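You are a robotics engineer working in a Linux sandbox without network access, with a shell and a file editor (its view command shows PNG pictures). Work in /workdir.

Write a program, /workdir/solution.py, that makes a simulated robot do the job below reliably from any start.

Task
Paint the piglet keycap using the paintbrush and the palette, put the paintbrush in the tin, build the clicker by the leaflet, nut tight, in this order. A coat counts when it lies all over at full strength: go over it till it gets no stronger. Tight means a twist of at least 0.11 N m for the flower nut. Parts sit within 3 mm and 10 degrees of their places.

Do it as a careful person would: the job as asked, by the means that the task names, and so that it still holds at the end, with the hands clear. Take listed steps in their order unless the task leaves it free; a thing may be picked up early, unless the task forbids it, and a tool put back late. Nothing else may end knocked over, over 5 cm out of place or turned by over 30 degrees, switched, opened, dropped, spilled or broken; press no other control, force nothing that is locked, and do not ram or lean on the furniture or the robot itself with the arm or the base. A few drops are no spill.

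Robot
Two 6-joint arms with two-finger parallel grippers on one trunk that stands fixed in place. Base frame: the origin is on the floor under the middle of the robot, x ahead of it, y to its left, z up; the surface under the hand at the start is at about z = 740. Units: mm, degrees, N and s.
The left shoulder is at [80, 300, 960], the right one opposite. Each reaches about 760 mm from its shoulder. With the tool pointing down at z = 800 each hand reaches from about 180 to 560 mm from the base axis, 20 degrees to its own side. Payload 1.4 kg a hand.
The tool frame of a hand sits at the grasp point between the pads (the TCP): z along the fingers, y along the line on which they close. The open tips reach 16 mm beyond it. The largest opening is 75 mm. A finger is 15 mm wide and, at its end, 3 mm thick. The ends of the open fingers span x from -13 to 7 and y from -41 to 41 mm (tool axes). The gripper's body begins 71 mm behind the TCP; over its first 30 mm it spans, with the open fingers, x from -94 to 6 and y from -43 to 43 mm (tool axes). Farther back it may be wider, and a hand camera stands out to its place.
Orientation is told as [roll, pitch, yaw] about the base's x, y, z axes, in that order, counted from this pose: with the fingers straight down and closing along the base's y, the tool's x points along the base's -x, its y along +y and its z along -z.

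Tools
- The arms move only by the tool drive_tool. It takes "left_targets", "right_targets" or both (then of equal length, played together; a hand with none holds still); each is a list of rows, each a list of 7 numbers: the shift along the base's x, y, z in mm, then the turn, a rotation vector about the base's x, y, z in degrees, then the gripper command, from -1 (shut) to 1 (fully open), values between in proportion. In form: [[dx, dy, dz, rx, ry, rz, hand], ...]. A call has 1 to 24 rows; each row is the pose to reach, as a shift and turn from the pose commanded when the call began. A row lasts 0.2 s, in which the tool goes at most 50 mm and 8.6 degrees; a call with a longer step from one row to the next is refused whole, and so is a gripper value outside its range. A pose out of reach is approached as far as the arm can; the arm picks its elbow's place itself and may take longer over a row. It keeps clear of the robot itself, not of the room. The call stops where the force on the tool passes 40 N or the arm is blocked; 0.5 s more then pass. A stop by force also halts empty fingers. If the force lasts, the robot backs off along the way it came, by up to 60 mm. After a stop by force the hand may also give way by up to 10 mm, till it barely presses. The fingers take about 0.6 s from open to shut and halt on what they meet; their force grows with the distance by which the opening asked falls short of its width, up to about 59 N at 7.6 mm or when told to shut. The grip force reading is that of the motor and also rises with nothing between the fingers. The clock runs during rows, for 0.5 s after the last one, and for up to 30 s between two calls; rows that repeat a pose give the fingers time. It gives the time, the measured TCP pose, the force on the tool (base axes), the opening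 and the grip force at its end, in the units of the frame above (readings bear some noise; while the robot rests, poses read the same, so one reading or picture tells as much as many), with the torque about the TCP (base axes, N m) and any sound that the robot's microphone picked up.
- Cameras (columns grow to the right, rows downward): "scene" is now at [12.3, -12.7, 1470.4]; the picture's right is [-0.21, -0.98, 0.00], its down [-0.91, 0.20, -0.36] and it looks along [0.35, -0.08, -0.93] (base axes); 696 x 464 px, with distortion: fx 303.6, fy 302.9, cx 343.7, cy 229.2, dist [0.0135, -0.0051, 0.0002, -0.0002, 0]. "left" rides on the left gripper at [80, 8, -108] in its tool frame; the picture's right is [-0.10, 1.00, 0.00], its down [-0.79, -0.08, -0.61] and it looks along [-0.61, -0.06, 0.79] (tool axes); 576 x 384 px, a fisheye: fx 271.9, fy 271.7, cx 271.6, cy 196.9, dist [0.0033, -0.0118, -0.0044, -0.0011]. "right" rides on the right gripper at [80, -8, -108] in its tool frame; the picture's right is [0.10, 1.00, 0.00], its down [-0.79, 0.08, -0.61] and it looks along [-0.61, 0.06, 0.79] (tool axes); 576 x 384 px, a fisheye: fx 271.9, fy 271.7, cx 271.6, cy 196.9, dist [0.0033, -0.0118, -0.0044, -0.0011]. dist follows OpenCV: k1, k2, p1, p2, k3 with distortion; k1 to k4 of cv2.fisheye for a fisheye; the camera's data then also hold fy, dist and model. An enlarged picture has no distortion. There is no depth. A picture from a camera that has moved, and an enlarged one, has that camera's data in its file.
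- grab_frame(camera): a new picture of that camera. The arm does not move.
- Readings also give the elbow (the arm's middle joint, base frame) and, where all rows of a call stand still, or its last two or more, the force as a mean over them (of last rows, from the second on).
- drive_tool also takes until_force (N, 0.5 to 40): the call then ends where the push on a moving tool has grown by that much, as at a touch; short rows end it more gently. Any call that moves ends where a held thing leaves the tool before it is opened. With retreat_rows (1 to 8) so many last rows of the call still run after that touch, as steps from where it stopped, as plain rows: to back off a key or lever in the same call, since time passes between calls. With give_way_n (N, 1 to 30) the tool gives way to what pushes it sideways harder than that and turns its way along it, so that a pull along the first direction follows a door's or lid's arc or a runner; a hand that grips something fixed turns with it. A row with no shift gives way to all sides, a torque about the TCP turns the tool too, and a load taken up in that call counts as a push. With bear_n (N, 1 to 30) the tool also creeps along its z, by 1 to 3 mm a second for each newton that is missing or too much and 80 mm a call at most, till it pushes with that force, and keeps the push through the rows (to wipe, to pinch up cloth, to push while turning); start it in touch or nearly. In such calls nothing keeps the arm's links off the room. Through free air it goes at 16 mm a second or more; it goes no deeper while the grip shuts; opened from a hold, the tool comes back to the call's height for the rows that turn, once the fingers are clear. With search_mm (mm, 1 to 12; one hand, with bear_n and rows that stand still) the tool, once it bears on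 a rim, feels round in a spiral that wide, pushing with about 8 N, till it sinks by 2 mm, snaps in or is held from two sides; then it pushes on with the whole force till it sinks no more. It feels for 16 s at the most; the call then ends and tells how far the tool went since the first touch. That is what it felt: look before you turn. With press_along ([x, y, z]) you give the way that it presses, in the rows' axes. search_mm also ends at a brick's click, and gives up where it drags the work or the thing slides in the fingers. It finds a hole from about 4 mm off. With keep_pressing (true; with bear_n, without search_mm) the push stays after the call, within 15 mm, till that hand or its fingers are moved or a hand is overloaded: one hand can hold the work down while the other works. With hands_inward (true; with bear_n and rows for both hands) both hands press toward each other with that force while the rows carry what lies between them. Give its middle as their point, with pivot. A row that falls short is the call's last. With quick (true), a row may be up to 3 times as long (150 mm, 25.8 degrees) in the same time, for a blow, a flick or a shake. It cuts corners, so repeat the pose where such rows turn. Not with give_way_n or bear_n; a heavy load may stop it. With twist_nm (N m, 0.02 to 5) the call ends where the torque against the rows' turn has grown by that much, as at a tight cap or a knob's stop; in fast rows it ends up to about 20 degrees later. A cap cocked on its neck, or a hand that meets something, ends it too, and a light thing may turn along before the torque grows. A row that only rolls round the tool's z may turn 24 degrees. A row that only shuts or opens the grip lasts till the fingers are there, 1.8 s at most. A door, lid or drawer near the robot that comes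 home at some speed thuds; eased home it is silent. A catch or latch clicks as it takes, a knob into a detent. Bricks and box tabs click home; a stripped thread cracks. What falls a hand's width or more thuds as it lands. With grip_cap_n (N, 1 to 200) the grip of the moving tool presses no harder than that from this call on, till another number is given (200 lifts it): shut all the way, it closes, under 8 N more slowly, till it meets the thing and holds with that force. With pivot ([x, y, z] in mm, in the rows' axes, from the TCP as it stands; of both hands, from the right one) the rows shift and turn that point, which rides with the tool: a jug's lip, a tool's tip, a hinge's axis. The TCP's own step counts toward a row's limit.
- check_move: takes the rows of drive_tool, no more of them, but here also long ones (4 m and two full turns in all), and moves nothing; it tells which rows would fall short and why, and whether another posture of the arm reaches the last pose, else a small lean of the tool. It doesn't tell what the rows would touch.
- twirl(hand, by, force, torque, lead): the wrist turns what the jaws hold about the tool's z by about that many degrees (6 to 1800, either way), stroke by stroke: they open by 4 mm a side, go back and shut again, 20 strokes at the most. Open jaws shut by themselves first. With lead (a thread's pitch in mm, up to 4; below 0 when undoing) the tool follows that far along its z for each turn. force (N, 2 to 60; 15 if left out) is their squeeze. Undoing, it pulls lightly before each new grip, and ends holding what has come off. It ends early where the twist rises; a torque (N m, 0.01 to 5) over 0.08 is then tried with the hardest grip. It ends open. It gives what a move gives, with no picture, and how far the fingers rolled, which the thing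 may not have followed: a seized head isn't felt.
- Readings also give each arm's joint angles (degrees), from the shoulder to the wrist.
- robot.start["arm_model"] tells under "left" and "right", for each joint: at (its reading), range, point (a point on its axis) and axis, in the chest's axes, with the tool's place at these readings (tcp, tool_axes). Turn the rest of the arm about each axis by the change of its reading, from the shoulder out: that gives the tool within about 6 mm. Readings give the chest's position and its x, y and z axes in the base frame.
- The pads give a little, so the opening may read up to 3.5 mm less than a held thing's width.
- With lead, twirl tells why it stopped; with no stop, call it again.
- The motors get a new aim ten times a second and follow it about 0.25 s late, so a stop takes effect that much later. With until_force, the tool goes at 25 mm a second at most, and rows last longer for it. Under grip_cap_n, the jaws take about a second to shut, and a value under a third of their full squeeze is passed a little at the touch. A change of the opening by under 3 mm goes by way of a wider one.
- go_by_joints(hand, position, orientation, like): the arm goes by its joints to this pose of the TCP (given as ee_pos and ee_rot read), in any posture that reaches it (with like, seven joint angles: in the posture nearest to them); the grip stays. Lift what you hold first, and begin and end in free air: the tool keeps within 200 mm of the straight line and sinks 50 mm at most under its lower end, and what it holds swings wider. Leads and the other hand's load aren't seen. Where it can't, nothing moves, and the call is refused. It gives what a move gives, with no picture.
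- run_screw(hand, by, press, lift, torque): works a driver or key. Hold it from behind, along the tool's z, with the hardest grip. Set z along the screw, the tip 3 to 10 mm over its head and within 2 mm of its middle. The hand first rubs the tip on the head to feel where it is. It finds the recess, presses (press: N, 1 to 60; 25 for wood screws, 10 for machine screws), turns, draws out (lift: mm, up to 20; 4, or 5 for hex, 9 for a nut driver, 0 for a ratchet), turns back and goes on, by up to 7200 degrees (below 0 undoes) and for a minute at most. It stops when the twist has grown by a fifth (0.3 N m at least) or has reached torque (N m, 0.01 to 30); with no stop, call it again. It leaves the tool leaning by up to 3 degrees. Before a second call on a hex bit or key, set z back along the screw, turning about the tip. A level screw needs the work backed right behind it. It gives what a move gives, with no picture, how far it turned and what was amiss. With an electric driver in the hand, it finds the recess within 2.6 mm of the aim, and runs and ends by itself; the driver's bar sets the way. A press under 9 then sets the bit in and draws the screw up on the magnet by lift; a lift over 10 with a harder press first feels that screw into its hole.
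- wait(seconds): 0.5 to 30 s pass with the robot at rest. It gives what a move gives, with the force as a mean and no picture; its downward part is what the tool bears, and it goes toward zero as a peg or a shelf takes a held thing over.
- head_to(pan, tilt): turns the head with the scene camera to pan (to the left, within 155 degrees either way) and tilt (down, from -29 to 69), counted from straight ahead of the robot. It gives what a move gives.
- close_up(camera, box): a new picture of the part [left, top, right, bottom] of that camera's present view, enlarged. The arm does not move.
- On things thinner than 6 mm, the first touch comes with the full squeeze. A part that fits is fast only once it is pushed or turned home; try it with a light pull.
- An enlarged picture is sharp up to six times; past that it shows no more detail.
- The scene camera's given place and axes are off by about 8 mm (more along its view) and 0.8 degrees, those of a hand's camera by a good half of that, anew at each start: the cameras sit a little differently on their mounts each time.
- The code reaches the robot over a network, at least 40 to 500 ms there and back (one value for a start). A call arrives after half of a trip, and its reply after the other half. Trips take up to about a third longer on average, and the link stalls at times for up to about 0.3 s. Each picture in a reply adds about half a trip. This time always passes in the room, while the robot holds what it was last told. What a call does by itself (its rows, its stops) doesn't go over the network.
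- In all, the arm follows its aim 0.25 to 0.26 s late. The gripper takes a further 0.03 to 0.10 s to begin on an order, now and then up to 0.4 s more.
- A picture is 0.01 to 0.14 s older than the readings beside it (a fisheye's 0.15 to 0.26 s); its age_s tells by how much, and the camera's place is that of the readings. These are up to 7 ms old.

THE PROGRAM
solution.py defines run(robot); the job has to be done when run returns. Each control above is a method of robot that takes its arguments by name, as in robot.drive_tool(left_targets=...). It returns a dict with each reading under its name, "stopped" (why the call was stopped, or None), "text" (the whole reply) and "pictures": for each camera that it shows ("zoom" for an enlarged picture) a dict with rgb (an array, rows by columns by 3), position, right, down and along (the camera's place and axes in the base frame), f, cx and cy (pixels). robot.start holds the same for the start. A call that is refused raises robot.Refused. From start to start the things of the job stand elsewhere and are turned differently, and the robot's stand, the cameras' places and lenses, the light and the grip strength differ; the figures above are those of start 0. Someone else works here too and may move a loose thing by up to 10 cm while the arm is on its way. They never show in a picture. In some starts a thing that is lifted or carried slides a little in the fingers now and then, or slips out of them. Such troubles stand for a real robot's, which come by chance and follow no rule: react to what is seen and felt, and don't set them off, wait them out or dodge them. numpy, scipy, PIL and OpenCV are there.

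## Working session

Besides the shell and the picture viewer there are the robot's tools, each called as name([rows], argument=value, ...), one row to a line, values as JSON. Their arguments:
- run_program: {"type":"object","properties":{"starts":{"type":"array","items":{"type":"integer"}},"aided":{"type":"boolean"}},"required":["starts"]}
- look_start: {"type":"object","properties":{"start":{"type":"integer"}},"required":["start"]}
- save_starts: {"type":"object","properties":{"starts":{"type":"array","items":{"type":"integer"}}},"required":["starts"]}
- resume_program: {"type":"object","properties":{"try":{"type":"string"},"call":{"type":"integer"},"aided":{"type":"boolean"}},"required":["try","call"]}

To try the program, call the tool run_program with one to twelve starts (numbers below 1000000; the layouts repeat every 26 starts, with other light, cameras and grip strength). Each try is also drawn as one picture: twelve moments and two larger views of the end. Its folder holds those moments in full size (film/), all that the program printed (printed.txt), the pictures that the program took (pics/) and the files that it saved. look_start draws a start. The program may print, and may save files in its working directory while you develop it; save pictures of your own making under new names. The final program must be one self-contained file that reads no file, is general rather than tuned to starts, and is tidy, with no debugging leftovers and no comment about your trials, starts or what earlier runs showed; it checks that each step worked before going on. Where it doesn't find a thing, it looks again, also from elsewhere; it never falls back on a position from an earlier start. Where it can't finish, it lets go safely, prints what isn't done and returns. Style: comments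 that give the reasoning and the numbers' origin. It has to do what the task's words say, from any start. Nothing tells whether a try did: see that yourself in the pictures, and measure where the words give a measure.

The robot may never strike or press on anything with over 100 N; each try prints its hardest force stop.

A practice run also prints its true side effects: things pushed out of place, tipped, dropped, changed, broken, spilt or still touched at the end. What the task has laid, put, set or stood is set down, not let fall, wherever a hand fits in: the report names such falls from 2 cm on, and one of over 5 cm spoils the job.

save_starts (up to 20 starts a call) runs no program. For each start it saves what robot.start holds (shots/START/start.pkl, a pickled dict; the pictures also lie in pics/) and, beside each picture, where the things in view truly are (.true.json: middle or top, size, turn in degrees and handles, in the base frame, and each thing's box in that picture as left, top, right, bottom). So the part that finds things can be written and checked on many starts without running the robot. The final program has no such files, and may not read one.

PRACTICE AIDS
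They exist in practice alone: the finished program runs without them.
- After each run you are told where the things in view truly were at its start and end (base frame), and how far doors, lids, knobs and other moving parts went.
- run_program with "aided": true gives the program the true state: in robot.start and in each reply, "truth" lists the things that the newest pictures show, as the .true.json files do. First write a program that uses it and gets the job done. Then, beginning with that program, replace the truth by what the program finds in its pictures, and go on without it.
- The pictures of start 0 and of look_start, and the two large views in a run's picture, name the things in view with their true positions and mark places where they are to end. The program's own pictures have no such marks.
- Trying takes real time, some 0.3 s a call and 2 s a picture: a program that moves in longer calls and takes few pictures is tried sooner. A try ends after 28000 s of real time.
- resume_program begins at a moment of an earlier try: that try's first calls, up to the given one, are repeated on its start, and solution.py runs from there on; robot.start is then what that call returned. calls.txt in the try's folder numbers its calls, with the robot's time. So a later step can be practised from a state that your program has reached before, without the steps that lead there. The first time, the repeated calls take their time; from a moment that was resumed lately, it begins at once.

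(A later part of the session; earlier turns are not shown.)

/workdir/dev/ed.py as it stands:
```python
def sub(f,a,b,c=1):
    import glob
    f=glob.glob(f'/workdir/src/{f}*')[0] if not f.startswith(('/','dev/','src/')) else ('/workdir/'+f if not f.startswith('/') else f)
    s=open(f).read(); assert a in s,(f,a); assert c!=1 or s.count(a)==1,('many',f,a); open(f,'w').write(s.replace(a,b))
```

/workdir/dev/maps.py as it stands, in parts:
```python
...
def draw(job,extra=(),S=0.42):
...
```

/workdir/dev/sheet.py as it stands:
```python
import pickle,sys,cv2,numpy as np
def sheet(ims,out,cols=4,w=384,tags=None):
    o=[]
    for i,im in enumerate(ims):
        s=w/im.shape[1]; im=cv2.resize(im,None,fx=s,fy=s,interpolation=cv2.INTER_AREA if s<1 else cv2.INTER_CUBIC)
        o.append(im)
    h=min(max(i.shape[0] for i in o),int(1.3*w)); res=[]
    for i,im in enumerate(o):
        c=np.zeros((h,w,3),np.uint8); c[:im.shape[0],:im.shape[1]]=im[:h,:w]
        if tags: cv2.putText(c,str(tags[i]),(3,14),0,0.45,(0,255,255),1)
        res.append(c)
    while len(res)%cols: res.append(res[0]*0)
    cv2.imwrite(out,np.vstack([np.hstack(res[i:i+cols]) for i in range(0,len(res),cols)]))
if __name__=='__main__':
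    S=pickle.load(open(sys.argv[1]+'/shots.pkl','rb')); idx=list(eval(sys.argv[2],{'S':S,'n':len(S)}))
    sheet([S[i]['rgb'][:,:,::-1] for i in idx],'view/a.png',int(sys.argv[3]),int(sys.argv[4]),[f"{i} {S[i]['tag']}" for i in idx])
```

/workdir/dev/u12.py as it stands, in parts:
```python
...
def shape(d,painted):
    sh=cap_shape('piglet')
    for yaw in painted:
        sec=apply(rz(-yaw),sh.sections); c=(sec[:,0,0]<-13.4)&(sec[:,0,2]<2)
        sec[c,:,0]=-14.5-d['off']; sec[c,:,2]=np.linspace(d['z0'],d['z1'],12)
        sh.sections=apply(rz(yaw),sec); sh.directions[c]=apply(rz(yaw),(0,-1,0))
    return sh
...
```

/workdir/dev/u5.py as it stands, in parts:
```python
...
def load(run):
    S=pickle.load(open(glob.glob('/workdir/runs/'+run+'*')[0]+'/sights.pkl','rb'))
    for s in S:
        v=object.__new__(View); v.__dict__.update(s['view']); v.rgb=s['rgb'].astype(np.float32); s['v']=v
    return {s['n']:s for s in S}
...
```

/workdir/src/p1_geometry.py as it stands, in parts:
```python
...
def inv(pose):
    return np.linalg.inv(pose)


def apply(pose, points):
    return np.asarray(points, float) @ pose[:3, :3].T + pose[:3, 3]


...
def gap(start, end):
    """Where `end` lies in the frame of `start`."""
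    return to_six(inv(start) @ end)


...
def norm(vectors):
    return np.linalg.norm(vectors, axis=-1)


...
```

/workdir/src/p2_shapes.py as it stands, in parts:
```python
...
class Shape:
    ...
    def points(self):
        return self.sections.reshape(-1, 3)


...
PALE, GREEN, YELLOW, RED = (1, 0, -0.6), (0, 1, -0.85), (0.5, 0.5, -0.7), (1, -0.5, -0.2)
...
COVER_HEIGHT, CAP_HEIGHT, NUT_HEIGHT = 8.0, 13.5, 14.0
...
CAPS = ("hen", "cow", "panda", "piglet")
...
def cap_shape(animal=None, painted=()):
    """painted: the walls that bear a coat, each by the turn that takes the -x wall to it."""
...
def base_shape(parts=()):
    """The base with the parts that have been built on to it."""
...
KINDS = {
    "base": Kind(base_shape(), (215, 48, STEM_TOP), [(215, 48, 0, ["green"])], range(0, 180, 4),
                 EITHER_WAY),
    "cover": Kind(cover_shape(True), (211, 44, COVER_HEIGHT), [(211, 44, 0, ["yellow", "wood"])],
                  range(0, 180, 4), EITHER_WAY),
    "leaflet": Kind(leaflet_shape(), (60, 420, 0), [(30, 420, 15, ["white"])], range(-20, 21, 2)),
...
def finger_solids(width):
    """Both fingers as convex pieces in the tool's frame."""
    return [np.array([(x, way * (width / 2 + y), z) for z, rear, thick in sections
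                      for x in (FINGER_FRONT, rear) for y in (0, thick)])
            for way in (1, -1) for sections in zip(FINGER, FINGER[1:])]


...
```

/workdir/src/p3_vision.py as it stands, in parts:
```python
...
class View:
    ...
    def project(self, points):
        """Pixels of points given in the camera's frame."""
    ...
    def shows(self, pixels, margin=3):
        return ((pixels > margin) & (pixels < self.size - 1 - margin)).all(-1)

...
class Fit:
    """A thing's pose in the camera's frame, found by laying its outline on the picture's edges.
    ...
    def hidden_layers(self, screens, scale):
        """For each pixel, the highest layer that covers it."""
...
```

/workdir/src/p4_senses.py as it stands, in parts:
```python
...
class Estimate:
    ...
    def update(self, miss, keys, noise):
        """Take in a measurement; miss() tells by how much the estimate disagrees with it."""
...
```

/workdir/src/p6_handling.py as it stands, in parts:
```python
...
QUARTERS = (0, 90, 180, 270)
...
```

```bash
cd /workdir; cat src/p8*; cat dev/shim.py dev/build.py dev/x23.py dev/l.sh dev/d.py dev/u12.py
```

```text
# ---------------------------------------------------------------------------------------------
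# Building the clicker. The left hand, on whose side the parts lie, puts them on.
# ---------------------------------------------------------------------------------------------

BUILDER = "left"
NUT_GRASP = Grasp(25.5, 9, 6.5)     # high on the nut, so that the fingertips never rub on the cover
# The other hand takes the base at its far end and leans away from the stud.
STEADYING = [Grasp(48, 12, 6, -85, yaw, lean * way) for yaw, way in ((0, -1), (180, 1))
             for lean in (0, 15, 30)]
NUT_RESTS = 33.0        # where the nut drops to on the stud before its thread takes
# The nut goes down by 5.7 mm in six turns. Over the last 200 degrees its twist grows to 0.2 N m,
# and then it stops dead. The task asks for 0.11; the joints' friction may feign as much.
NUT_TRAVEL, TIGHT = 5.7, 0.25


def clicker_kind(parts):
    return Kind(base_shape(parts), (215, 48, 48), [(211, 44, 0, ["yellow", "wood", "green"])],
                range(0, 180, 4), EITHER_WAY)


def over_nut(nut, yaw):
    """The tool's pose that grips the nut, however that is turned."""
    return at(*nut[:3, 3]) @ rz(yaw) @ NUT_GRASP.pose()


class Builder(Painter):

    def __init__(self, robot):
        super().__init__(robot)
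        self.parts = []         # what is on the base
        self.nut_start = None   # the nut's height before it was first turned

    def add_part(self, name):
        self.parts.append(name)
        self.kinds["base"] = clicker_kind(self.parts)

    def seat_scores(self, name, base):
        """The grasps with which a part can be put on the base."""
        # The fingers must shut across the base, and their sloping backs clear the next cap.
        keys = [(BUILDER, grasp) for grasp in GRASPS[name]
                if name not in CAPS or (grasp.yaw % 180 == 0 and grasp.lean <= 0)]
        scores = self.grasp_scores(name, base @ SEATS[name], keys, ("base",))
        if name != "nut":
            return scores
        # The nut may go on turned any way.
        return {(BUILDER, other): score for (_, grasp), score
                in sorted(scores.items(), key=lambda item: item[1])
                for other in GRASPS[name] if other.lean == grasp.lean}

    def nut_plan(self, base):
        """How the nut is best turned: a score, the hand, the tool's yaws at the start and end of
        a stroke, and the grasp by which the other hand steadies the base."""
        stud, best = at(*apply(base, SEATS["nut"][:3, 3])), (-np.inf, None, 0, 0, None)
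        holds = self.grasp_scores("base", base, itertools.product(SIDE, STEADYING))
        for (helper, grasp), score in sorted(holds.items(), key=lambda item: -item[1]):
            if score + 4 < best[0]:
                break
            side = other_side(helper)
            room = self.room(side, NUT_GRASP.opening, ("base", "nut"), alone=True)
            room.other_arm = whole_arm(helper, inverse(helper, base @ grasp.pose()), grasp.width)
            yaws = inverse(side, stud @ DOWN)[0] + np.arange(100, -101, -10)
            free = [room.ease(stud @ rz(yaw) @ NUT_GRASP.pose()) > 6 for yaw in yaws]
            run = max(([yaw for yaw, _ in run] for is_free, run in itertools.groupby(
                zip(yaws, free), key=lambda pair: pair[1]) if is_free), key=len, default=[0])
            sweep = min(run[0] - run[-1], 160)      # as much as one call can turn
            middle = (run[0] + run[-1]) / 2
            if sweep >= 40:
                best = max(best, (min(score + 4, (sweep - 60) / 5), side, middle + sweep / 2,
                                  middle - sweep / 2, grasp), key=lambda plan: plan[0])
        return best

    def site_score(self, base, least=-np.inf):
        """How well the rest of the clicker can be built at `base`, if better than `least`."""
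        score = np.inf
        for name in ("hen", "piglet", "cover", "nut"):
            if score > least:
                score = min(score, self.nut_plan(base)[0] if name == "nut" else
                            max(self.seat_scores(name, base).values(), default=-np.inf))
        return score

    def site_base(self):
        """Move the base if the hands have too little room or reach to build on it where it is."""
        if "base" in self.lifts:
            here, stay = self.ways_to_take("base"), self.site_score(self.place("base")) + 4
        else:
            here, stay = {(side, self.grasps[side]): 0 for side in self.loads}, -np.inf
        if self.parts:      # the cover hides the housings
            here = {key: score for key, score in here.items() if key[1].tip < BASE_TOP}
        best, top = (stay, None, None), max(here.values(), default=0)
        spots = self.free_spots("base", (360, 70), range(0, 360, 15), 20)
        for spot in itertools.islice(spots, 900):
            if best[0] >= 8:
                break
            score = self.site_score(spot, best[0])
            if score > best[0]:
                there = self.grasp_scores("base", spot)
                carry = best_shared(here, there)[0] - top
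                score = min(score, max(carry, 3))      # a relay is worse than any fair site
                if score > best[0] and there:
                    best = score, spot, there
        self.log("site", stay, best[0], None if best[1] is None else to_six(best[1]))  #D
        _, spot, there = best
        if spot is not None:
            self.put_down(self.fetch("base", {key: score for key, score in there.items()
                                              if not self.parts or key[1].tip < BASE_TOP}), spot)

    def seat(self, name, height):
        """A part's place on the base, raised to `height` above the base's underside."""
        return self.place("base") @ up(height - SEATS[name][2, 3]) @ SEATS[name]

    def bring(self, name, height):
        """Hold a part at `height` over its seat, after looking past it at the base.

        Gives the tool's pose as a function of the part's height.
        """
        def tool(height, aside=0):
            return self.carrying(BUILDER, self.seat(name, height) @ at(0, aside, 0) @ spin)

        self.locate("base")
        if self.site_score(self.place("base")) == -np.inf:
            for side in list(self.loads):
                self.put_aside(side)
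            self.site_base()
        self.fetch(name, self.seat_scores(name, self.place("base")))
        spin = np.eye(4)
        if name == "nut":
            seat = self.seat(name, height)
            spin = inv(seat) @ self.easiest(
                BUILDER, [(abs(inverse(BUILDER, self.carrying(BUILDER, seat @ rz(yaw)))[5]) / 20,
                           seat @ rz(yaw)) for yaw in range(0, 360, 15)], ("base",))
        # The cover hides the base from straight above.
        room = self.room(BUILDER, None, ("base",), (name, self.hold(BUILDER)), alone=True)
        asides = [aside for aside in (45, -45) if name == "cover"
                  and room.ease(tool(height + 14, aside)) > 0]
        for aside in asides or (0,):
            self.approach(BUILDER, tool(height + 14, aside))
            self.confirm(BUILDER, "base")
        self.move(BUILDER, tool(height + 7))
        self.look_in_hand(BUILDER)
        if name != "cover":
            self.confirm(BUILDER, "base")
        self.settle(BUILDER, tool(height), 0.6)
        self.log("hover", name, gap(self.seat(name, 0), self.load_pose(BUILDER)), truth=(name, "base"))  #D
        return tool

    def part_height(self):
        """How high the part in the hand is above the base's underside."""
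        self.look_in_hand(BUILDER)
        self.log("height", gap(self.seat(self.loads[BUILDER][0], 0), self.load_pose(BUILDER)), truth=(self.loads[BUILDER][0], "base"))  #D
        return self.load_pose(BUILDER)[2, 3] - TABLE_Z

    def find_part(self, side, name, guess):
        """The pose of a part that should be near `guess` on the base, or None."""
        kind, guess = self.kinds[name], inv(self.camera(side)) @ guess
        view = self.picture(side, apply(guess, kind.corners()), 12)
        turns = kind.others if name == "nut" else [rz(0)]
        fit = max((Fit(view, kind.shape, guess @ turned, (4, 4, 4, 1, 1, 20), 4,
                       self.screens(side, False)) for turned in turns), key=lambda fit: fit.share)
        self.log("part", side, name, f"{fit.share:.2f} {fit.count}", gap(guess, fit.pose), fit=fit, truth=(name, "base"))  #D
        return self.camera(side, view) @ fit.pose if fit.share >= 0.45 else None

    def leave(self, name, height):
        """Let go of a part, and see that it stays on its seat at `height`."""
        self.release(BUILDER)
        pose = self.find_part(BUILDER, name, self.seat(name, height))
        if pose is None or norm(gap(self.seat(name, height), pose)[:3]) > 5:
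            self.lost.add(name)
            raise Trouble(f"the {name} has not stayed on its seat")
        self.add_part(name)

    def fit_cover(self):
        tool = self.bring("cover", STEM_TOP + 3)
        self.move(BUILDER, tool(BASE_TOP - 2), 2.5)
        if self.part_height() > BASE_TOP + 4:
            raise Trouble("the cover has caught on the switches")
        self.leave("cover", BASE_TOP)

    def start_nut(self):
        tool = self.bring("nut", STUD_TOP + 4)
        self.move(BUILDER, tool(NUT_RESTS - 3), 1.5)
        if self.part_height() > NUT_RESTS + 2.5:
            raise Trouble("the nut has missed the stud")
        self.leave("nut", NUT_RESTS)

    def tighten_nut(self):
        """Turn the nut down stroke by stroke while the other hand holds the base."""
        self.locate("base")
        if self.nut_plan(self.place("base"))[1] is None:
            self.site_base()
        _, side, first, last, grasp = self.nut_plan(self.place("base"))
        if side is None:
            raise Trouble("the hands have no room to turn the nut")
        self.log("nut plan", side, first, last, tuple(grasp))  #D
        self.park(side)
        self.grip(other_side(side), "base", grasp)
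        self.open_to(side, NUT_GRASP.opening)
        self.travel(side, over_nut(self.seat("nut", NUT_RESTS + 28), first))
        self.confirm(side, "base")
        nut, stops = self.seat("nut", NUT_RESTS - NUT_TRAVEL / 2), 0
        for stroke in range(int(10 * 360 / (first - last))):
            nut = self.find_part(side, "nut", nut)
            if nut is None:
                raise Trouble("the nut is not on its stud")
            if stroke == 0:
                self.settle(side, up(14) @ over_nut(nut, first))
            self.nut_start = self.nut_start or nut[2, 3]
            left = NUT_TRAVEL - self.nut_start + nut[2, 3]
            # A stop takes effect 0.25 s late, and against the dead stop the twist grows by
            # 0.17 N m a degree. So the last turn or two go slowly.
            stopped, turned = self.turn_nut(side, nut, first, last, 8 if left > 1.6 else 2)
            stops = stops + 1 if stopped else 0
            self.log("stroke", stroke, left, stopped, turned)  #D
            if stops > 1 and turned < 20:       # it goes no farther from a fresh grip either
                if left > 2.5:
                    raise Trouble("the nut has jammed on its way down")
                self.rise(side, 45)
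                self.open_to(other_side(side), grasp.opening)
                return self.rise(other_side(side), 60)
            back = np.linspace(first - turned, first, int(turned / 8) + 2)
            self.trace(side, [over_nut(nut, yaw) for yaw in np.r_[back, first]])
        raise Trouble("the nut does not come tight")

    def turn_nut(self, side, nut, first, last, pace):
        """One stroke at `pace` degrees a row; whether the twist stopped it, and how far it went."""
        self.move(side, over_nut(nut, first), 4.0)
        if norm(self.shift_to(side, over_nut(nut, first))[:3]) > 6:
            raise Trouble("a finger has caught on the nut")
        self.open_to(side, SHUT)
        # Sent 3 mm low, the hand bears on the nut just enough for the thread to take.
        tools = [up(-3 * (yaw < first)) @ over_nut(nut, yaw)
                 for yaw in np.linspace(first, last, int((first - last) / pace) + 1)]
        for row in range(0, len(tools) - 1, 24):
            stopped = self.trace(side, tools[row:row + 25], twist_nm=TIGHT)
            if abs(self.width(side) - NUT_GRASP.width) > 4:
                raise Trouble("the fingers have slipped off the nut")
            if stopped:
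                break
        turned = gap(tools[0], self.tool(side))[5]
        self.open_to(side, NUT_GRASP.opening)
        return bool(stopped), np.clip(turned, 0, first - last)

    def fit_cap(self, name):
        """Press a cap on to its stem till it clicks; the switch gives way by 3 mm under it."""
        hover = STEM_TOP + 5
        for beyond in (16, 26):     # the arm gives way by about 2 mm for each newton
            tool = self.bring(name, hover)
            down = np.linspace(hover, CAP_SEAT - beyond, 16)
            self.trace(BUILDER, [tool(height) for height in np.r_[down, down[-1], down[-1]]])
            clicked, height = "snap" in self.reading["text"], self.part_height()
            self.trace(BUILDER, [tool(height) for height in np.linspace(down[-1], CAP_SEAT, 6)])
            self.log("pressed", name, clicked, height)  #D
            if clicked:
                return self.leave(name, CAP_SEAT)
            self.rise(BUILDER, 25, 5.0)
        raise Trouble(f"the {name} does not click on")

# ---- dev shim ----
import os, pickle, time, traceback, base64
np.set_printoptions(precision=2, suppress=True, linewidth=220)
_TN={'base':'clicker base','cover':'clicker cover','nut':'flower nut','brush':'paintbrush','tin':'tin','palette':'palette',**{a:a+' keycap' for a in CAPS}}
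class _G: out=None; n=0; calls=0; truth={}; clock=0; sights=[]
def _w(*a):
    if _G.out is None: _G.out=open('log.txt','w'); os.makedirs('dbg',exist_ok=True)
    print(f'[{_G.calls} {_G.clock:.0f}]',*[(f'{x:.2f}' if isinstance(x,float) else x) for x in a],file=_G.out,flush=True)
def _draw(fit):
    v=fit.view; im=np.ascontiguousarray(np.clip(v.rgb,0,255).astype(np.uint8)[:,:,::-1])
    if hasattr(fit,'debug'):
        P,E,m=fit.debug
        for u,r in zip(v.project(apply(fit.pose,P)),m):
            cv2.circle(im,(int(u[0]*16),int(u[1]*16)),16,(0,255,0) if abs(r)<1.2 else (255,0,255),-1,cv2.LINE_AA,4)
    return im
def _log(self,*a,fit=None,sight=None,view=None,image=None,truth=None):
    tag=''
    if fit is not None or view is not None or image is not None:
        _w.__call__ if _G.out else _w('start')
        _G.n+=1; tag=f'#{_G.n}'
        im=_draw(fit) if fit is not None else np.clip(view.rgb if view is not None else image,0,255).astype(np.uint8)[:,:,::-1]
        cv2.imwrite(f'dbg/{_G.n:03d}_'+'_'.join(str(x).replace(' ','') for x in a[:3] if isinstance(x,(str,int)))[:30]+'.jpg',im,[1,93])
        v=fit.view if fit is not None else view
        if v is not None: _G.sights.append(dict(n=_G.n,a=a[:3],view={k:x for k,x in v.__dict__.items() if k!='rgb'},rgb=np.clip(v.rgb,0,255).astype(np.uint8),pose=None if fit is None else fit.pose,cov=None if fit is None else fit.covariance,
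            cams={e:self.camera(e) for e in ('left','right','scene')},loads=dict(self.loads),widths={s:self.width(s) for s in SIDE},mounts={s:self.mount(s) for s in SIDE},places={n:self.place(n) for n in self.lifts},truth=dict(_G.truth)))
    _w(*a,tag)
    if truth: _truth(self,*truth)
Senses.log=_log
def _done(job,steps):
    _keep(job,str(len(steps))); _truth(job)
Senses.done=_done
def _go(robot,left,until=0):
    job=_restore(Job,robot,BLOB); steps=list(job.steps())[-left:]
    while len(steps)>until and job.attempt(*steps[0]):
        del steps[0]; job.done(steps)
    return job
class _Robot:
    def __init__(s,robot): s._r=robot; s.start=robot.start; s.Refused=robot.Refused; s._note(robot.start)
    def _note(s,r):
        for t in r.get('truth',[]) or []:
            if 'centre' in t: _G.truth[t['name']]=t
        if 'clock' in r: _G.clock=r['clock']
    def __getattr__(s,name):
        def f(**k):
            r=getattr(s._r,name)(**k); _G.calls+=1; s._note(r)
            if name not in('grab_frame','close_up'):
                hs=[h for h in SIDE if h+'_targets' in k or k.get('hand')==h]
                opts={a:b for a,b in k.items() if not a.endswith('_targets')}
                for h in hs:
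                    rows=k.get(h+'_targets',[[0]])
                    _w('   >',name[:5],h[0],len(rows),np.round(rows[-1],1).tolist(),opts or '','=>',r[h+'_ee_pos'],r[h+'_ee_rot'],'F',r[h+'_force'],'T',r[h+'_ft_torque'],'w',r[h+'_grip_width'],r[h+'_finger_force'],r['stopped'] or '')
                extra=[l for l in r['text'].split('\n') if l and not l.startswith(('clock','left_','right_','chest','head pan'))]
                if extra and (opts or name!='drive_tool' or r['stopped'] or 'sound' in r['text'] or 'hear' in r['text']): _w('   text:',' | '.join(extra)[:600])
            return r
        return f
def _truth(job,*names):
    for n in names or job.lifts:
        t=_G.truth.get(_TN.get(n,n))
        if t: _w('  truth',n,t['centre'],t.get('yaw'),t.get('tilt'),t.get('foot_top_z'),'| est',job.state[n] if n in job.lifts else '')
def _keep(job,tag):
    d={k:v for k,v in job.__dict__.items() if k not in('robot','reading')}
    def plain(x):
        if isinstance(x,(Estimate,View,Kind,Shape)): return ('@',type(x).__name__,{k:plain(v) for k,v in x.__dict__.items() if k!='rgb'})
        if isinstance(x,dict): return {k:plain(v) for k,v in x.items()}
        if isinstance(x,Grasp): return ('#',tuple(x))
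        return x
    d['kinds']={k:v for k,v in d['kinds'].items() if KINDS.get(k) is not v}
    pickle.dump(plain(d),open(f'keep_{tag}.pkl','wb')); _w('KEEP',tag,'call',_G.calls)
def _restore(cls,robot,blob):
    def rich(x):
        if isinstance(x,tuple) and len(x)==3 and isinstance(x[0],str) and x[0]=='@':
            o=object.__new__(globals()[x[1]]); o.__dict__.update({k:rich(v) for k,v in x[2].items()}); return o
        if isinstance(x,dict): return {k:rich(v) for k,v in x.items()}
        if isinstance(x,tuple) and len(x)==2 and isinstance(x[0],str) and x[0]=='#': return Grasp(*x[1])
        return x
    job=object.__new__(cls); job.__dict__.update(rich(pickle.loads(base64.b64decode(blob)))); job.kinds={**KINDS,**job.kinds}
    job.robot=robot; job.reading=robot.start
    if 'left_ee_pos' not in job.reading: job.call('wait',seconds=0.5)
    return job
_real_run=globals().get('run')
def run(robot):
    r=_Robot(robot); t=time.time()
    try:
        (globals().get('experiment') or _real_run)(r)
    except Exception:
        _w(traceback.format_exc()); print(traceback.format_exc()[-600:])
    finally:
        _w('END real',time.time()-t)
        if KEEP_SIGHTS: pickle.dump(_G.sights,open('sights.pkl','wb'))
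KEEP_SIGHTS=True
"""python3 dev/build.py [experiment.py [keep.pkl]] | final | dev"""
import sys,glob,re,base64
src=''.join(open(f).read() for f in sorted(glob.glob('/workdir/src/p*.py')))
try: src=src.replace('HEADER\n',open('/workdir/src/header.txt').read())
except FileNotFoundError: pass
a=sys.argv[1:]
if a and a[0]=='final':
    src=''.join(l for l in src.splitlines(True) if not l.rstrip().endswith('#D'))
else:
    src+=open('/workdir/dev/shim.py').read()
    if a and a[0]=='dev': src+='KEEP_SIGHTS=False\n'
    elif a and a[0]!='full': src+=open(a[0]).read()
    if len(a)>1: src+='\nBLOB=%r\n'%base64.b64encode(open(a[1],'rb').read()).decode()
compile(src,'solution.py','exec')
open('/workdir/solution.py','w').write(src); print(len(src.splitlines()),'lines')

def experiment(robot):
    job=_restore(Job,robot,BLOB); job.nut_start=None; job.kinds['piglet']=cap_kind('piglet',QUARTERS)
    steps=list(job.steps())[-6:]
    while steps and job.attempt(*steps[0]):
        del steps[0]; job.done(steps)
#!/bin/bash
# l.sh RUN [pattern-to-keep] : log without drive lines
grep -v -E '   >|   text|route|  truth|candidate|KEEP' /workdir/runs/$1*/log.txt | grep -E "${2:-.}" | cut -c1-${3:-170}
"""python3 dev/d.py RUN 'n,n,n-m' cols width : sheet of dbg pictures"""
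import sys,glob,cv2,os
sys.path.insert(0,'/workdir/dev')
from sheet import sheet
run=glob.glob('/workdir/runs/'+sys.argv[1]+'*')[0]; fs=[]
for p in sys.argv[2].split(','):
    if p[0].isdigit():
        a,*b=p.split('-')
        for n in range(int(a),int(b[0] if b else a)+1): fs+=glob.glob(f'{run}/dbg/{n:03d}_*')
    else: fs+=sorted(glob.glob(f'{run}/dbg/*{p}*'))
sheet([cv2.imread(f) for f in fs],'/workdir/view/a.png',int(sys.argv[3]),int(sys.argv[4]),[os.path.basename(f)[:-4] for f in fs])
from v import *
S=pickle.load(open('/workdir/runs/040_start25/sights.pkl','rb'))
def mk(s):
    v=object.__new__(View); v.__dict__.update(s['view']); v.rgb=s['rgb'].astype(np.float32); return v
def shape(d,painted):
    sh=cap_shape('piglet')
    for yaw in painted:
        sec=apply(rz(-yaw),sh.sections); c=(sec[:,0,0]<-13.4)&(sec[:,0,2]<2)
        sec[c,:,0]=-14.5-d['off']; sec[c,:,2]=np.linspace(d['z0'],d['z1'],12)
        sh.sections=apply(rz(yaw),sec); sh.directions[c]=apply(rz(yaw),(0,-1,0))
    return sh
def scr(s): return [apply(inv(s['mounts']['left']),so) for so in finger_solids(s['widths']['left'])]
V=[[mk(s),s['pose'],scr(s)] for s in S if s['n'] in (143,144,146,147)]
d=dict(off=1.2,z0=0,z1=13.5)
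for it in range(2):
    r=fitdims(V,lambda d:shape(d,QUARTERS),d,['off','z0','z1'],(3,3,5,3,3,3),reach=1.5); print(r[0] if isinstance(r,tuple) else r); d=r[0] if isinstance(r,tuple) else r
order=[90,270,0,180]
for s in S:
    if s['a'][0] in('in hand',) and s['a'][2]=='piglet':
        k=sum(s['n']>n for n in (70,90,110,130)); sh=shape(d,order[:k])
        f=Fit(mk(s),sh,s['pose'],np.array((2,2,2,3,3,3))*2,3,scr(s)); f=Fit(mk(s),sh,f.pose,np.array((2,2,2,3,3,3))*2,1,scr(s))
        print(s['n'],k,round(f.share,2),to_six(inv(DOWN)@s['mounts']['left']@f.pose)[:3],to_six(inv(DOWN)@s['mounts']['left']@s['pose'])[:3])
```

```bash
cd /workdir; dev/l.sh 041 'see|not there|part|TROUBLE|STEP' 150 | tail -70; cat dev/v.py; python3 dev/d.py 041 '31,40,48,50' 2 700
```

```text
[0 908] STEP tighten the nut 
[4 918] see right base share 0.64 seen 0.67 chi 11 [-0.08  2.07 -2.98  0.99  0.03  0.  ] [0.34 0.16 0.29 0.31 0.19 0.11] #1
[6 920] see right base share 0.61 seen 0.68 chi 5 [ 0.25 -0.21 -0.34  0.61 -0.22 -0.08] [0.32 0.15 0.29 0.29 0.18 0.11] #2
[13 935] see left base share 0.61 seen 0.28 chi 3 [-1.01  2.65  0.9   0.41  0.11 -0.27] [0.27 0.34 0.7  0.62 0.42 0.17] #3
[14 935] part left nut 0.88 91 [-0.65  0.18  2.19  0.37 -0.54 12.42] #4
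[21 952] part left nut 0.78 81 [ 0.63 -0.19  0.44 -0.16  0.34 57.61] #5
[27 966] part left nut 0.83 86 [  0.63  -0.09  -0.34   0.21  -0.19 -13.41] #6
[33 980] part left nut 0.72 75 [ 0.89  0.04 -0.63 -0.11 -0.5  57.68] #7
[39 994] part left nut 0.73 76 [ 0.73 -0.52 -0.61  0.16  0.27 56.53] #8
[45 1008] part left nut 0.70 73 [  0.21  -1.    -0.08   0.02  -0.11 -14.89] #9
[51 1023] part left nut 0.77 80 [ 0.48 -0.65 -0.73  0.12 -0.31 59.18] #10
[57 1036] part left nut 0.86 89 [-0.66 -0.69 -0.44 -0.05  0.07 57.96] #11
[63 1050] part left nut 0.74 77 [-0.97  0.16 -0.48  0.25  0.05 52.08] #12
[69 1064] part left nut 0.74 77 [ -0.15   0.33  -0.08   0.06   0.03 -14.35] #13
[75 1078] part left nut 0.72 75 [  0.14   0.04   0.11  -0.08   0.16 -14.27] #14
[81 1092] part left nut 0.79 82 [ -0.34  -0.34  -0.83  -0.1    0.1  -13.93] #15
[90 1120] part left nut 0.81 84 [  0.61   0.02  -0.78  -0.2    0.16 -14.08] #16
[99 1148] part left nut 0.80 83 [  0.61   0.39  -0.38   0.18   0.04 -15.63] #17
[107 1177] part left nut 0.77 80 [ 0.65  0.07 -0.5  -0.29  0.21 15.  ] #18
[114 1187] STEP click the hen on 
[119 1198] see left hen share 0.74 seen 1.00 chi 2 [ 1.6  -0.81  1.3  -0.19 -0.59 -0.16] [0.15 0.12 0.31 0.32 0.28 0.16] #19
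[121 1200] see left hen share 0.78 seen 1.00 chi 0 [ 0.16  0.05  0.1  -0.07 -0.07 -0.02] [0.14 0.11 0.28 0.27 0.24 0.16] #20
[128 1212] see left base share 0.72 seen 0.38 chi 8 [-3.07 -1.17 -0.19  0.98  0.16  0.22] [0.37 0.33 0.43 0.66 0.35 0.14] #22
[131 1213] see left base share 0.72 seen 0.37 chi 3 [-0.52  0.29 -0.02  0.71 -0.14 -0.04] [0.31 0.31 0.38 0.59 0.29 0.13] #24
[140 1229] part left hen 0.60 171 [ 0.41  0.93  0.32 -0.22  0.31  0.15] #26
[140 1229] STEP click the cow on 
[142 1232] see left cow share 0.70 seen 1.00 chi 5 [ 0.35  1.17  2.35  0.27 -0.17  0.11] [0.13 0.11 0.29 0.33 0.27 0.15] #27
[144 1234] see left cow share 0.83 seen 1.00 chi 3 [ 0.17 -0.48 -0.64  0.05 -0.22 -0.07] [0.11 0.11 0.26 0.27 0.22 0.15] #28
[152 1252] see left base share 0.52 seen 0.35 chi 10 [-1.96 -2.01 -1.26  0.74 -0.03  0.16] [0.25 0.26 0.53 0.48 0.38 0.16] #30
[155 1253] see left base share 0.65 seen 0.33 chi 4 [-0.24  0.31 -0.18  0.81 -0.1   0.04] [0.22 0.22 0.42 0.42 0.29 0.15] #32
[162 1264] part left cow 0.54 109 [ 0.18 -0.2   0.13  0.37 -0.18 -0.02] #34
[162 1264] STEP click the panda on 
[164 1269] see left panda share 0.81 seen 1.00 chi 4 [-0.91 -0.84  1.47 -0.5   0.31 -0.33] [0.19 0.11 0.28 0.24 0.21 0.16] #35
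[166 1271] see left panda share 0.90 seen 1.00 chi 3 [-0.33 -0.45 -0.05 -0.35  0.28 -0.04] [0.25 0.11 0.29 0.27 0.24 0.22] #36
[173 1284] see left base share 0.62 seen 0.28 chi 1 [-0.51 -1.16 -0.02  0.11 -0.01 -0.  ] [0.37 0.2  0.36 0.4  0.37 0.15] #38
[176 1286] see left base share 0.64 seen 0.33 chi 2 [-0.14 -0.12 -0.17 -0.05 -0.28  0.03] [0.31 0.2  0.32 0.37 0.2  0.13] #40
[183 1297] part left panda 0.66 154 [ 0.05 -0.4   0.11  0.6  -0.56 -0.23] #42
[183 1297] STEP click the piglet on 
[186 1305] not there left piglet 0.21 41 [2.21 2.05 1.05 0.3  0.33 0.53] #43
[188 1305] see left piglet share 0.87 seen 1.00 chi 44 [ 9.16 -3.26  2.64  0.58 -0.22 -0.18] [0.13 0.14 0.32 0.49 0.32 0.19] #45
[190 1307] see left piglet share 0.83 seen 1.00 chi 1 [ 0.03  0.28  0.08  0.09 -0.3   0.01] [0.11 0.11 0.26 0.28 0.22 0.14] #46
[199 1326] not there left base 0.43 152 [1.47 2.37 1.49 0.39 0.23 0.47] #48
[201 1326] TROUBLE click the piglet on the base is not where it was 
[201 1326] STEP click the piglet on 
[232 1368] TROUBLE click the piglet on the base is nowhere to be seen 
[232 1368] STEP click the piglet on 
[262 1405] TROUBLE click the piglet on the base is nowhere to be seen 
[262 1405] STEP click the piglet on 
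[265 1408] see scene base share 0.50 seen 0.83 chi 12 [-1.06  2.29 -0.56  0.13  0.27 -0.53] [0.34 0.36 0.94 0.35 0.26 0.14] #69
[268 1416] not there left base 0.44 150 [1.4  2.3  1.5  0.39 0.23 0.44] #70
[270 1416] TROUBLE click the piglet on the base is not where it was 
[270 1416] STEP click the piglet on 
[301 1457] TROUBLE click the piglet on the base is nowhere to be seen 
[301 1457] STEP click the piglet on 
[331 1494] TROUBLE click the piglet on the base is nowhere to be seen 
import sys,glob,pickle,time,os
sys.path.insert(0,'/workdir/dev')
from sheet import sheet
for f in sorted(glob.glob('/workdir/src/p*.py')): exec(compile(open(f).read(),f,'exec'))
np.set_printoptions(precision=2,suppress=True,linewidth=200)
TN={'base':'clicker base','cover':'clicker cover','nut':'flower nut','brush':'paintbrush','tin':'tin','palette':'palette','leaflet':'leaflet',**{a:a+' keycap' for a in CAPS}}
def tpose(truth,n):
    t=truth[TN[n]]; T=on_table(*t['centre'][:2],t['yaw']+(90 if n in('brush','leaflet') else 0))
    return T@at(-96,0,0) if n=='leaflet' else T
def draw(fit,sc=1):
    v=fit.view; im=cv2.resize(np.clip(v.rgb,0,255).astype(np.uint8)[:,:,::-1],None,fx=sc,fy=sc,interpolation=cv2.INTER_CUBIC)
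    if hasattr(fit,'debug'):
        P,E,m=fit.debug
        for u,r in zip(v.project(apply(fit.pose,P)),m):
            cv2.circle(im,(int(((u[0]+.5)*sc-.5)*16),int(((u[1]+.5)*sc-.5)*16)),14,(0,255,0) if abs(r)<1 else (255,0,255),-1,cv2.LINE_AA,4)
    return im
def fitdims(V,mk,d,free,spread,its=5,reach=1.0):
    d=dict(d)
    for it in range(its):
        A=np.eye(len(free))*.3;B=np.zeros(len(free)); sh=mk(d); alt=[mk({**d,k:d[k]+.02}) for k in free]; out=[]
        for v in V:
            f=Fit(v[0],sh,v[1],spread,reach,v[2] if len(v)>2 else ()); out.append(f)
            if not hasattr(f,'debug'): continue
            v[1]=f.pose; P,E,m=f.debug; allp=sh.points(); idx=[np.abs(allp-p).sum(1).argmin() for p in P]
            dr=sh.directions[np.array(idx)//12]; u=v[0].project(apply(f.pose,P)); al=unit(v[0].project(apply(f.pose,P+.05*dr))-u); n=np.c_[-al[:,1],al[:,0]]
            r,J=f.misses(P,n,E); K=np.array([(f.misses(a.points()[idx],n,E)[0]-r)/.02 if len(a.points())==len(allp) else 0*r for a in alt]).T
            s=max(.3,1.5*np.median(abs(r))); w=1/(s*s+r*r)*min(1,30/len(r))
            JJ=J.T@(J*w[:,None])+np.diag(1/np.square(spread)); JK=J.T@(K*w[:,None])
            A+=K.T@(K*w[:,None])-JK.T@np.linalg.solve(JJ,JK); B+=K.T@(w*r)-JK.T@np.linalg.solve(JJ,J.T@(w*r))
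        for k,x in zip(free,-np.linalg.solve(A,B)): d[k]+=float(np.clip(x,-1.5,1.5))
    print({k:round(v,2) for k,v in d.items()},np.round([f.share for f in out],2)); return d,out
```

View /workdir/view/a.png

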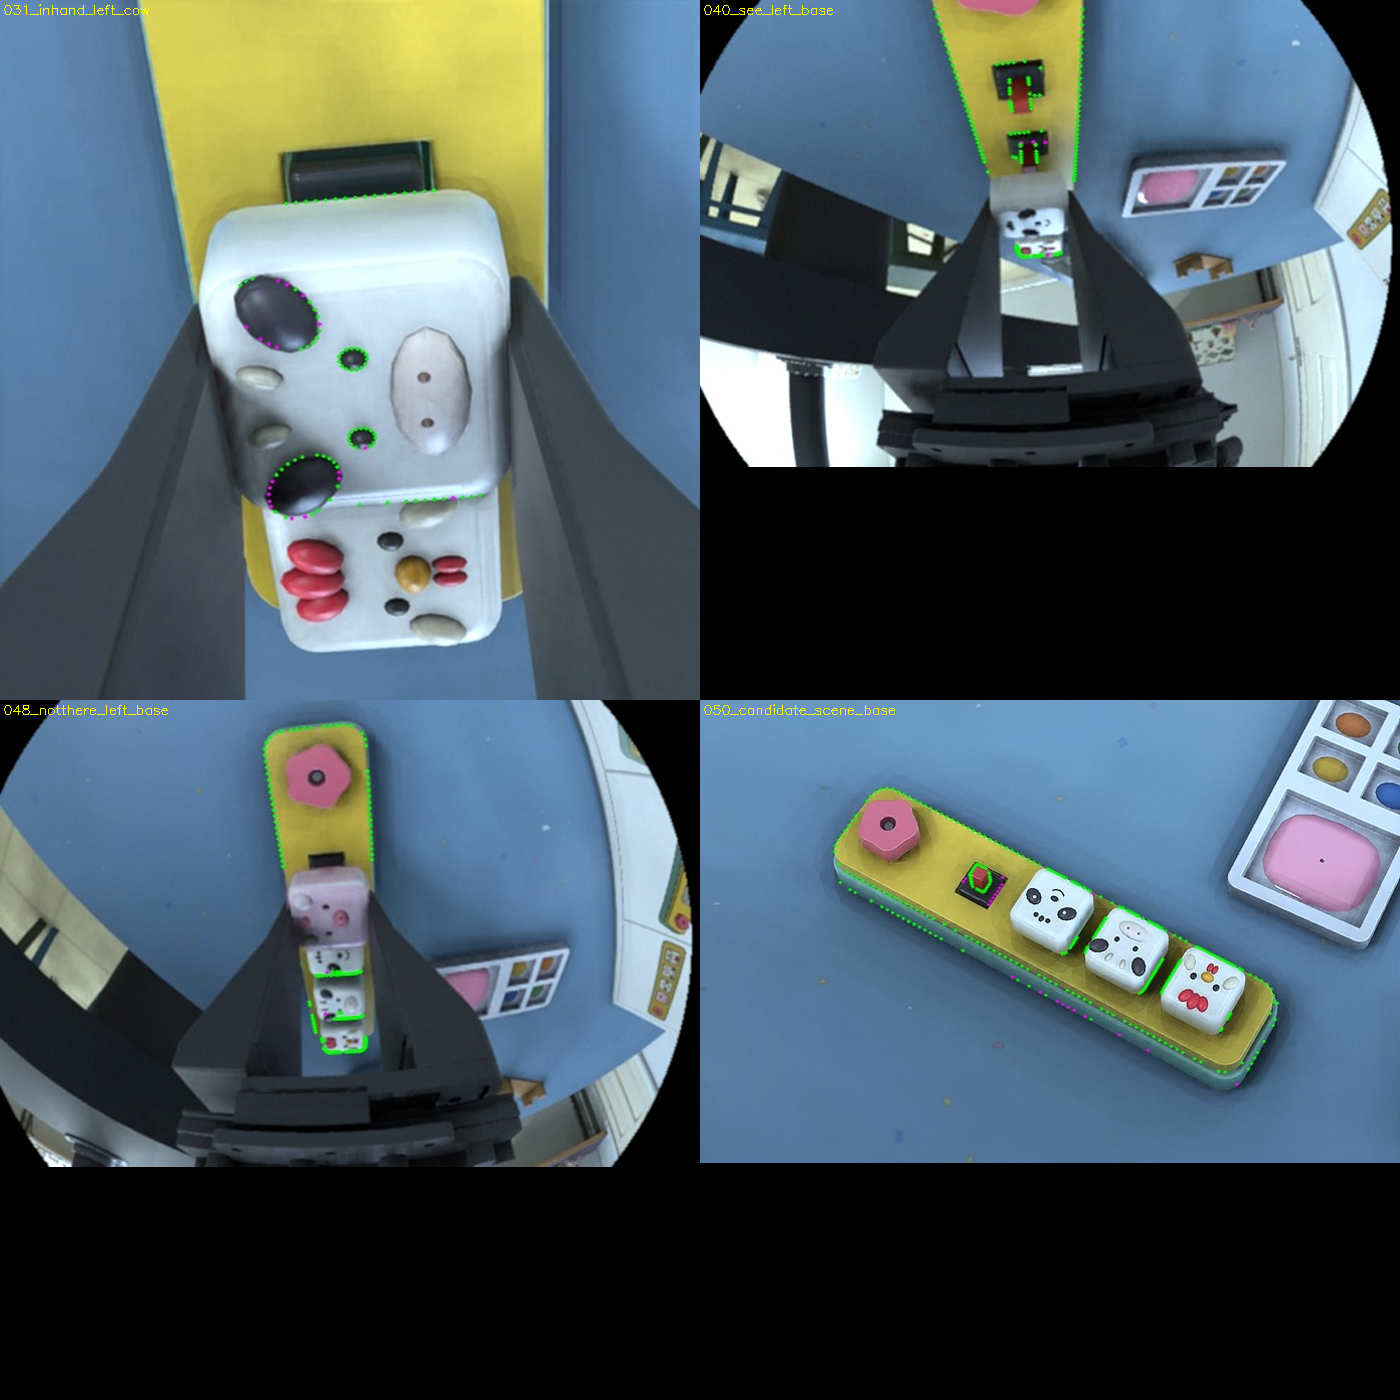

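```bash
cd /workdir/dev; cat ed.py; cat > /tmp/e.py <<'EOF'
from ed import sub
sub('p2','''farthest as seen from the camera lies on the outline. `contrast` is the mix of red, green and
    blue that is higher inside the outline than outside. Solids hide the pieces of lower layers.''',
'''farthest as seen from the camera lies on the outline. `contrast` is the mix of red, green and
    blue, or the lesser of two mixes, that is higher inside the outline than outside. Solids hide
    the pieces of lower layers.''')
sub('p2','self.contrasts = np.zeros((0, 3))','self.contrasts = np.zeros((0, 2, 3))')
sub('p2','''        if contrast is None:
            return
''','')
sub('p2','np.vstack([self.contrasts, np.tile(contrast, (count, 1))])','np.vstack([self.contrasts, np.broadcast_to(contrast, (count, 2, 3))])')
sub('p2','''DARK, RED_ON_PALE, HANDLE =''','''WHITE = (PALE, (-0.14, 0, 0.46))        # nil for the yellow cover as well
DARK, RED_ON_PALE, HANDLE =''')
sub('p2','0, CAP_HEIGHT, PALE, top=2.8)','0, CAP_HEIGHT, WHITE, top=2.8)')
sub('p2','''    # The nut may be turned any way and at any height, so it only hides.
''','''    # The nut may be turned any way, and the caps hide one another; so these only hide.
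''')
sub('p2','edges=name != "nut")','edges=name == "cover")')
sub('p3','profile = np.einsum("nkc,nc->nk", rgb, shape.contrasts[visible])','profile = np.einsum("nkc,nmc->nkm", rgb, shape.contrasts[visible]).min(2)')
EOF
PYTHONPATH=. python3 /tmp/e.py
cat > u13.py <<'EOF'
from v import *
def mk(s):
    v=object.__new__(View); v.__dict__.update(s['view']); v.rgb=s['rgb'].astype(np.float32); return v
def scr(s,eye,load=True):
    if eye=='scene': return []
    r=[apply(inv(s['mounts'][eye]),so) for so in finger_solids(s['widths'][eye])]
    if load and eye in s['loads']: r.append(apply(s['loads'][eye][1],KINDS[s['loads'][eye][0]].shape.points()))
    return r
if __name__=='__main__':
  S=pickle.load(open('/workdir/runs/041_start25/sights.pkl','rb'))
  for s in S:
    a=s['a']; n=s['n']
    if s['pose'] is None or n>70: continue
    if a[2]=='base':
        parts=['cover','nut']+list(CAPS[:sum(n>k for k in (26,34,42))])
        f=Fit(mk(s),base_shape(parts),s['pose'],np.array((3,3,3,1,1,3)),3,scr(s,a[1]))
    elif a[2] in CAPS:
        f=Fit(mk(s),cap_shape(a[2],QUARTERS if a[2]=='piglet' else ()),s['pose'],np.array((2,2,2,3,3,3)),3,scr(s,a[1],False))
    else: continue
    print(n,a,round(f.share,2),f.count,gap(s['pose'],f.pose))
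EOF
python3 u13.py
```

```text
def sub(f,a,b,c=1):
    import glob
    f=glob.glob(f'/workdir/src/{f}*')[0] if not f.startswith(('/','dev/','src/')) else ('/workdir/'+f if not f.startswith('/') else f)
    s=open(f).read(); assert a in s,(f,a); assert c!=1 or s.count(a)==1,('many',f,a); open(f,'w').write(s.replace(a,b))
1 ('see', 'right', 'base') 0.65 271 [-0.09 -0.04  0.04 -0.09  0.01  0.02]
2 ('see', 'right', 'base') 0.62 259 [ 0.03 -0.03 -0.01 -0.07  0.03  0.01]
3 ('see', 'left', 'base') 0.6 103 [-0.02  0.03  0.03  0.05 -0.05 -0.  ]
19 ('see', 'left', 'hen') 0.75 214 [-0.   -0.01 -0.   -0.02  0.02  0.  ]
20 ('see', 'left', 'hen') 0.77 219 [ 0.01 -0.   -0.02 -0.01  0.    0.01]
21 ('in hand', 'left', 'hen') 0.85 188 [-0.    0.01  0.    0.02  0.01  0.  ]
22 ('see', 'left', 'base') 0.75 180 [ 0.04 -0.09 -0.05 -0.16  0.08  0.  ]
23 ('in hand', 'left', 'hen') 0.85 184 [-0.13  0.01  0.32 -0.08 -0.3  -0.13]
24 ('see', 'left', 'base') 0.71 164 [ 0.   -0.13 -0.01 -0.29 -0.01 -0.03]
25 ('in hand', 'left', 'hen') 0.87 187 [-0.09  0.02  0.29 -0.03 -0.38 -0.1 ]
26 ('part', 'left', 'hen') 0.88 250 [-0.23 -0.    0.53 -0.21 -0.17 -0.1 ]
27 ('see', 'left', 'cow') 0.67 135 [-0.02 -0.   -0.02 -0.02  0.02  0.01]
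28 ('see', 'left', 'cow') 0.85 171 [-0.   -0.01 -0.02 -0.04 -0.05  0.02]
29 ('in hand', 'left', 'cow') 0.81 116 [-0.01  0.   -0.01  0.06 -0.03 -0.05]
30 ('see', 'left', 'base') 0.46 89 [ 0.26 -0.06  0.08 -0.12 -0.43 -0.09]
31 ('in hand', 'left', 'cow') 0.74 106 [-0.1  -0.   -0.35 -0.13 -0.64  0.21]
32 ('see', 'left', 'base') 0.53 91 [ 0.02 -0.17  0.34 -0.36  0.25 -0.04]
33 ('in hand', 'left', 'cow') 0.81 116 [-0.02 -0.07 -0.03 -0.26  0.03  0.12]
34 ('part', 'left', 'cow') 0.82 165 [ 0.14 -0.11  0.33 -0.24  0.07  0.07]
35 ('see', 'left', 'panda') 0.83 193 [ 0.02  0.01  0.02  0.04  0.   -0.02]
36 ('see', 'left', 'panda') 0.89 207 [ 0.04  0.    0.02  0.01 -0.04 -0.02]
37 ('in hand', 'left', 'panda') 0.82 150 [ 0.28 -0.04  0.17  0.03  0.14 -0.09]
38 ('see', 'left', 'base') 0.61 121 [-0.04 -0.07  0.02 -0.21  0.   -0.  ]
39 ('in hand', 'left', 'panda') 0.67 122 [ 1.21 -0.09  0.51  0.06 -0.14 -0.19]
40 ('see', 'left', 'base') 0.61 113 [ 0.04 -0.02 -0.08 -0.01 -0.08  0.03]
41 ('in hand', 'left', 'panda') 0.76 139 [-0.33 -0.   -0.16 -0.09 -0.09  0.28]
42 ('part', 'left', 'panda') 0.84 195 [-0.2  -0.01 -0.16  0.02 -0.05 -0.04]
43 ('not there', 'left', 'piglet') 0.22 43 [ 0.42  1.1  -0.08  5.67  2.43  0.09]
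44 ('candidate', 'left', 'piglet') 0.89 172 [-0.01  0.1  -0.14  0.42 -0.22 -0.03]
45 ('see', 'left', 'piglet') 0.89 172 [-0.01  0.1  -0.14  0.42 -0.22 -0.03]
46 ('see', 'left', 'piglet') 0.83 161 [ 0.01  0.01  0.02  0.04 -0.04 -0.01]
47 ('in hand', 'left', 'piglet') 0.85 113 [ 0.   -0.    0.   -0.01 -0.02  0.  ]
48 ('not there', 'left', 'base') 0.72 67 [-0.04 -0.01  0.04  0.03  0.26  0.05]
49 ('candidate', 'left', 'base') 0.76 71 [ 0.04  0.03 -0.24 -0.01  0.03 -0.01]
50 ('candidate', 'scene', 'base') 0.69 196 [-0.46  0.8   1.41  0.87 -0.08  0.03]
51 ('candidate', 'scene', 'base') 0.26 70 [ 0.05 -0.13 -0.17 -0.01 -0.    0.  ]
52 ('candidate', 'scene', 'base') 0.3 79 [ 0.01 -0.21  0.3  -0.04 -0.1  -0.05]
53 ('candidate', 'scene', 'base') 0.11 33 [ 0.    0.02 -0.   -0.   -0.   -0.02]
54 ('candidate', 'scene', 'base') 0.16 42 [-0.34 -0.51  0.37  0.74  0.07  0.57]
55 ('candidate', 'scene', 'base') 0.0 0 [ 0.29  0.08  0.2   0.05  0.04 -0.04]
56 ('candidate', 'left', 'base') 0.86 103 [ 0.26  0.04 -0.62  1.09 -0.18  0.18]
57 ('candidate', 'left', 'base') 0.62 105 [ 0.08 -0.3  -0.76 -0.34 -0.32  0.05]
58 ('candidate', 'right', 'base') 0.2 43 [ 0.09  0.37  0.37  0.13 -0.13 -0.07]
59 ('candidate', 'scene', 'base') 0.67 191 [-0.48  0.85  1.47  0.93 -0.09  0.02]
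60 ('candidate', 'scene', 'base') 0.25 68 [-0.02 -0.11 -0.13 -0.03  0.09 -0.06]
61 ('candidate', 'scene', 'base') 0.05 13 [-0.64  0.54 -0.25 -0.03  0.52  0.77]
62 ('candidate', 'scene', 'base') 0.11 35 [ 0.    0.02 -0.   -0.   -0.   -0.01]
63 ('candidate', 'scene', 'base') 0.16 43 [-0.56 -0.87 -0.15  0.73  0.44  0.35]
64 ('candidate', 'scene', 'base') 0.0 0 [ 0.04  0.29  0.04 -0.38  0.02 -0.13]
65 ('candidate', 'left', 'base') 0.75 90 [ 0.29  0.15 -0.53  1.29 -0.22  0.22]
66 ('candidate', 'left', 'base') 0.65 102 [ 0.05 -0.29 -0.73 -0.33 -0.24  0.03]
67 ('candidate', 'right', 'base') 0.21 44 [ 0.08  0.61  1.05  0.09  0.   -0.07]
68 ('candidate', 'scene', 'base') 0.65 184 [-0.28  0.62  0.98  0.8  -0.18  0.07]
69 ('see', 'scene', 'base') 0.65 184 [-0.28  0.62  0.98  0.8  -0.18  0.07]
70 ('not there', 'left', 'base') 0.76 68 [-0.03  0.03 -0.11  0.11  0.21  0.04]
```

```bash
cd /workdir/dev; cat > u14.py <<'EOF'
from u13 import *
S=pickle.load(open('/workdir/runs/041_start25/sights.pkl','rb'))
ims=[]
for s in S:
    a=s['a']; n=s['n']
    if n in (1,22,30,32):
        parts=['cover','nut']+list(CAPS[:sum(n>k for k in (26,34,42))])
        sh=base_shape(parts); f=Fit(mk(s),sh,s['pose'],np.array((3,3,3,1,1,3)),3,scr(s,a[1]))
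        im=draw(f,2); v=f.view
        hid=f.hidden_layers(scr(s,a[1]),v.f/norm(apply(f.pose,sh.sections[:,0])).min())
        sight=sh.sections.mean(1)-inv(f.pose)[:3,3]; out=np.cross(sight,sh.directions); o=np.einsum('nkc,nc->nk',sh.sections,out).argmax(1); P=sh.sections[np.arange(len(o)),o]
        px=v.project(apply(f.pose,P)); c,r=np.clip(px,0,v.size-1).astype(int).T; vis=v.shows(px)&(hid[r,c]<=sh.layers)
        for p,u in zip(P[vis],px[vis]):
            if np.abs(f.debug[0]-p).sum(1).min()>1e-3: cv2.circle(im,(int(u[0]*2),int(u[1]*2)),2,(0,0,255),-1)
        ims.append(im)
sheet(ims,'/workdir/view/a.png',2,900)
EOF
python3 u14.py
```

```text
(no output)
```

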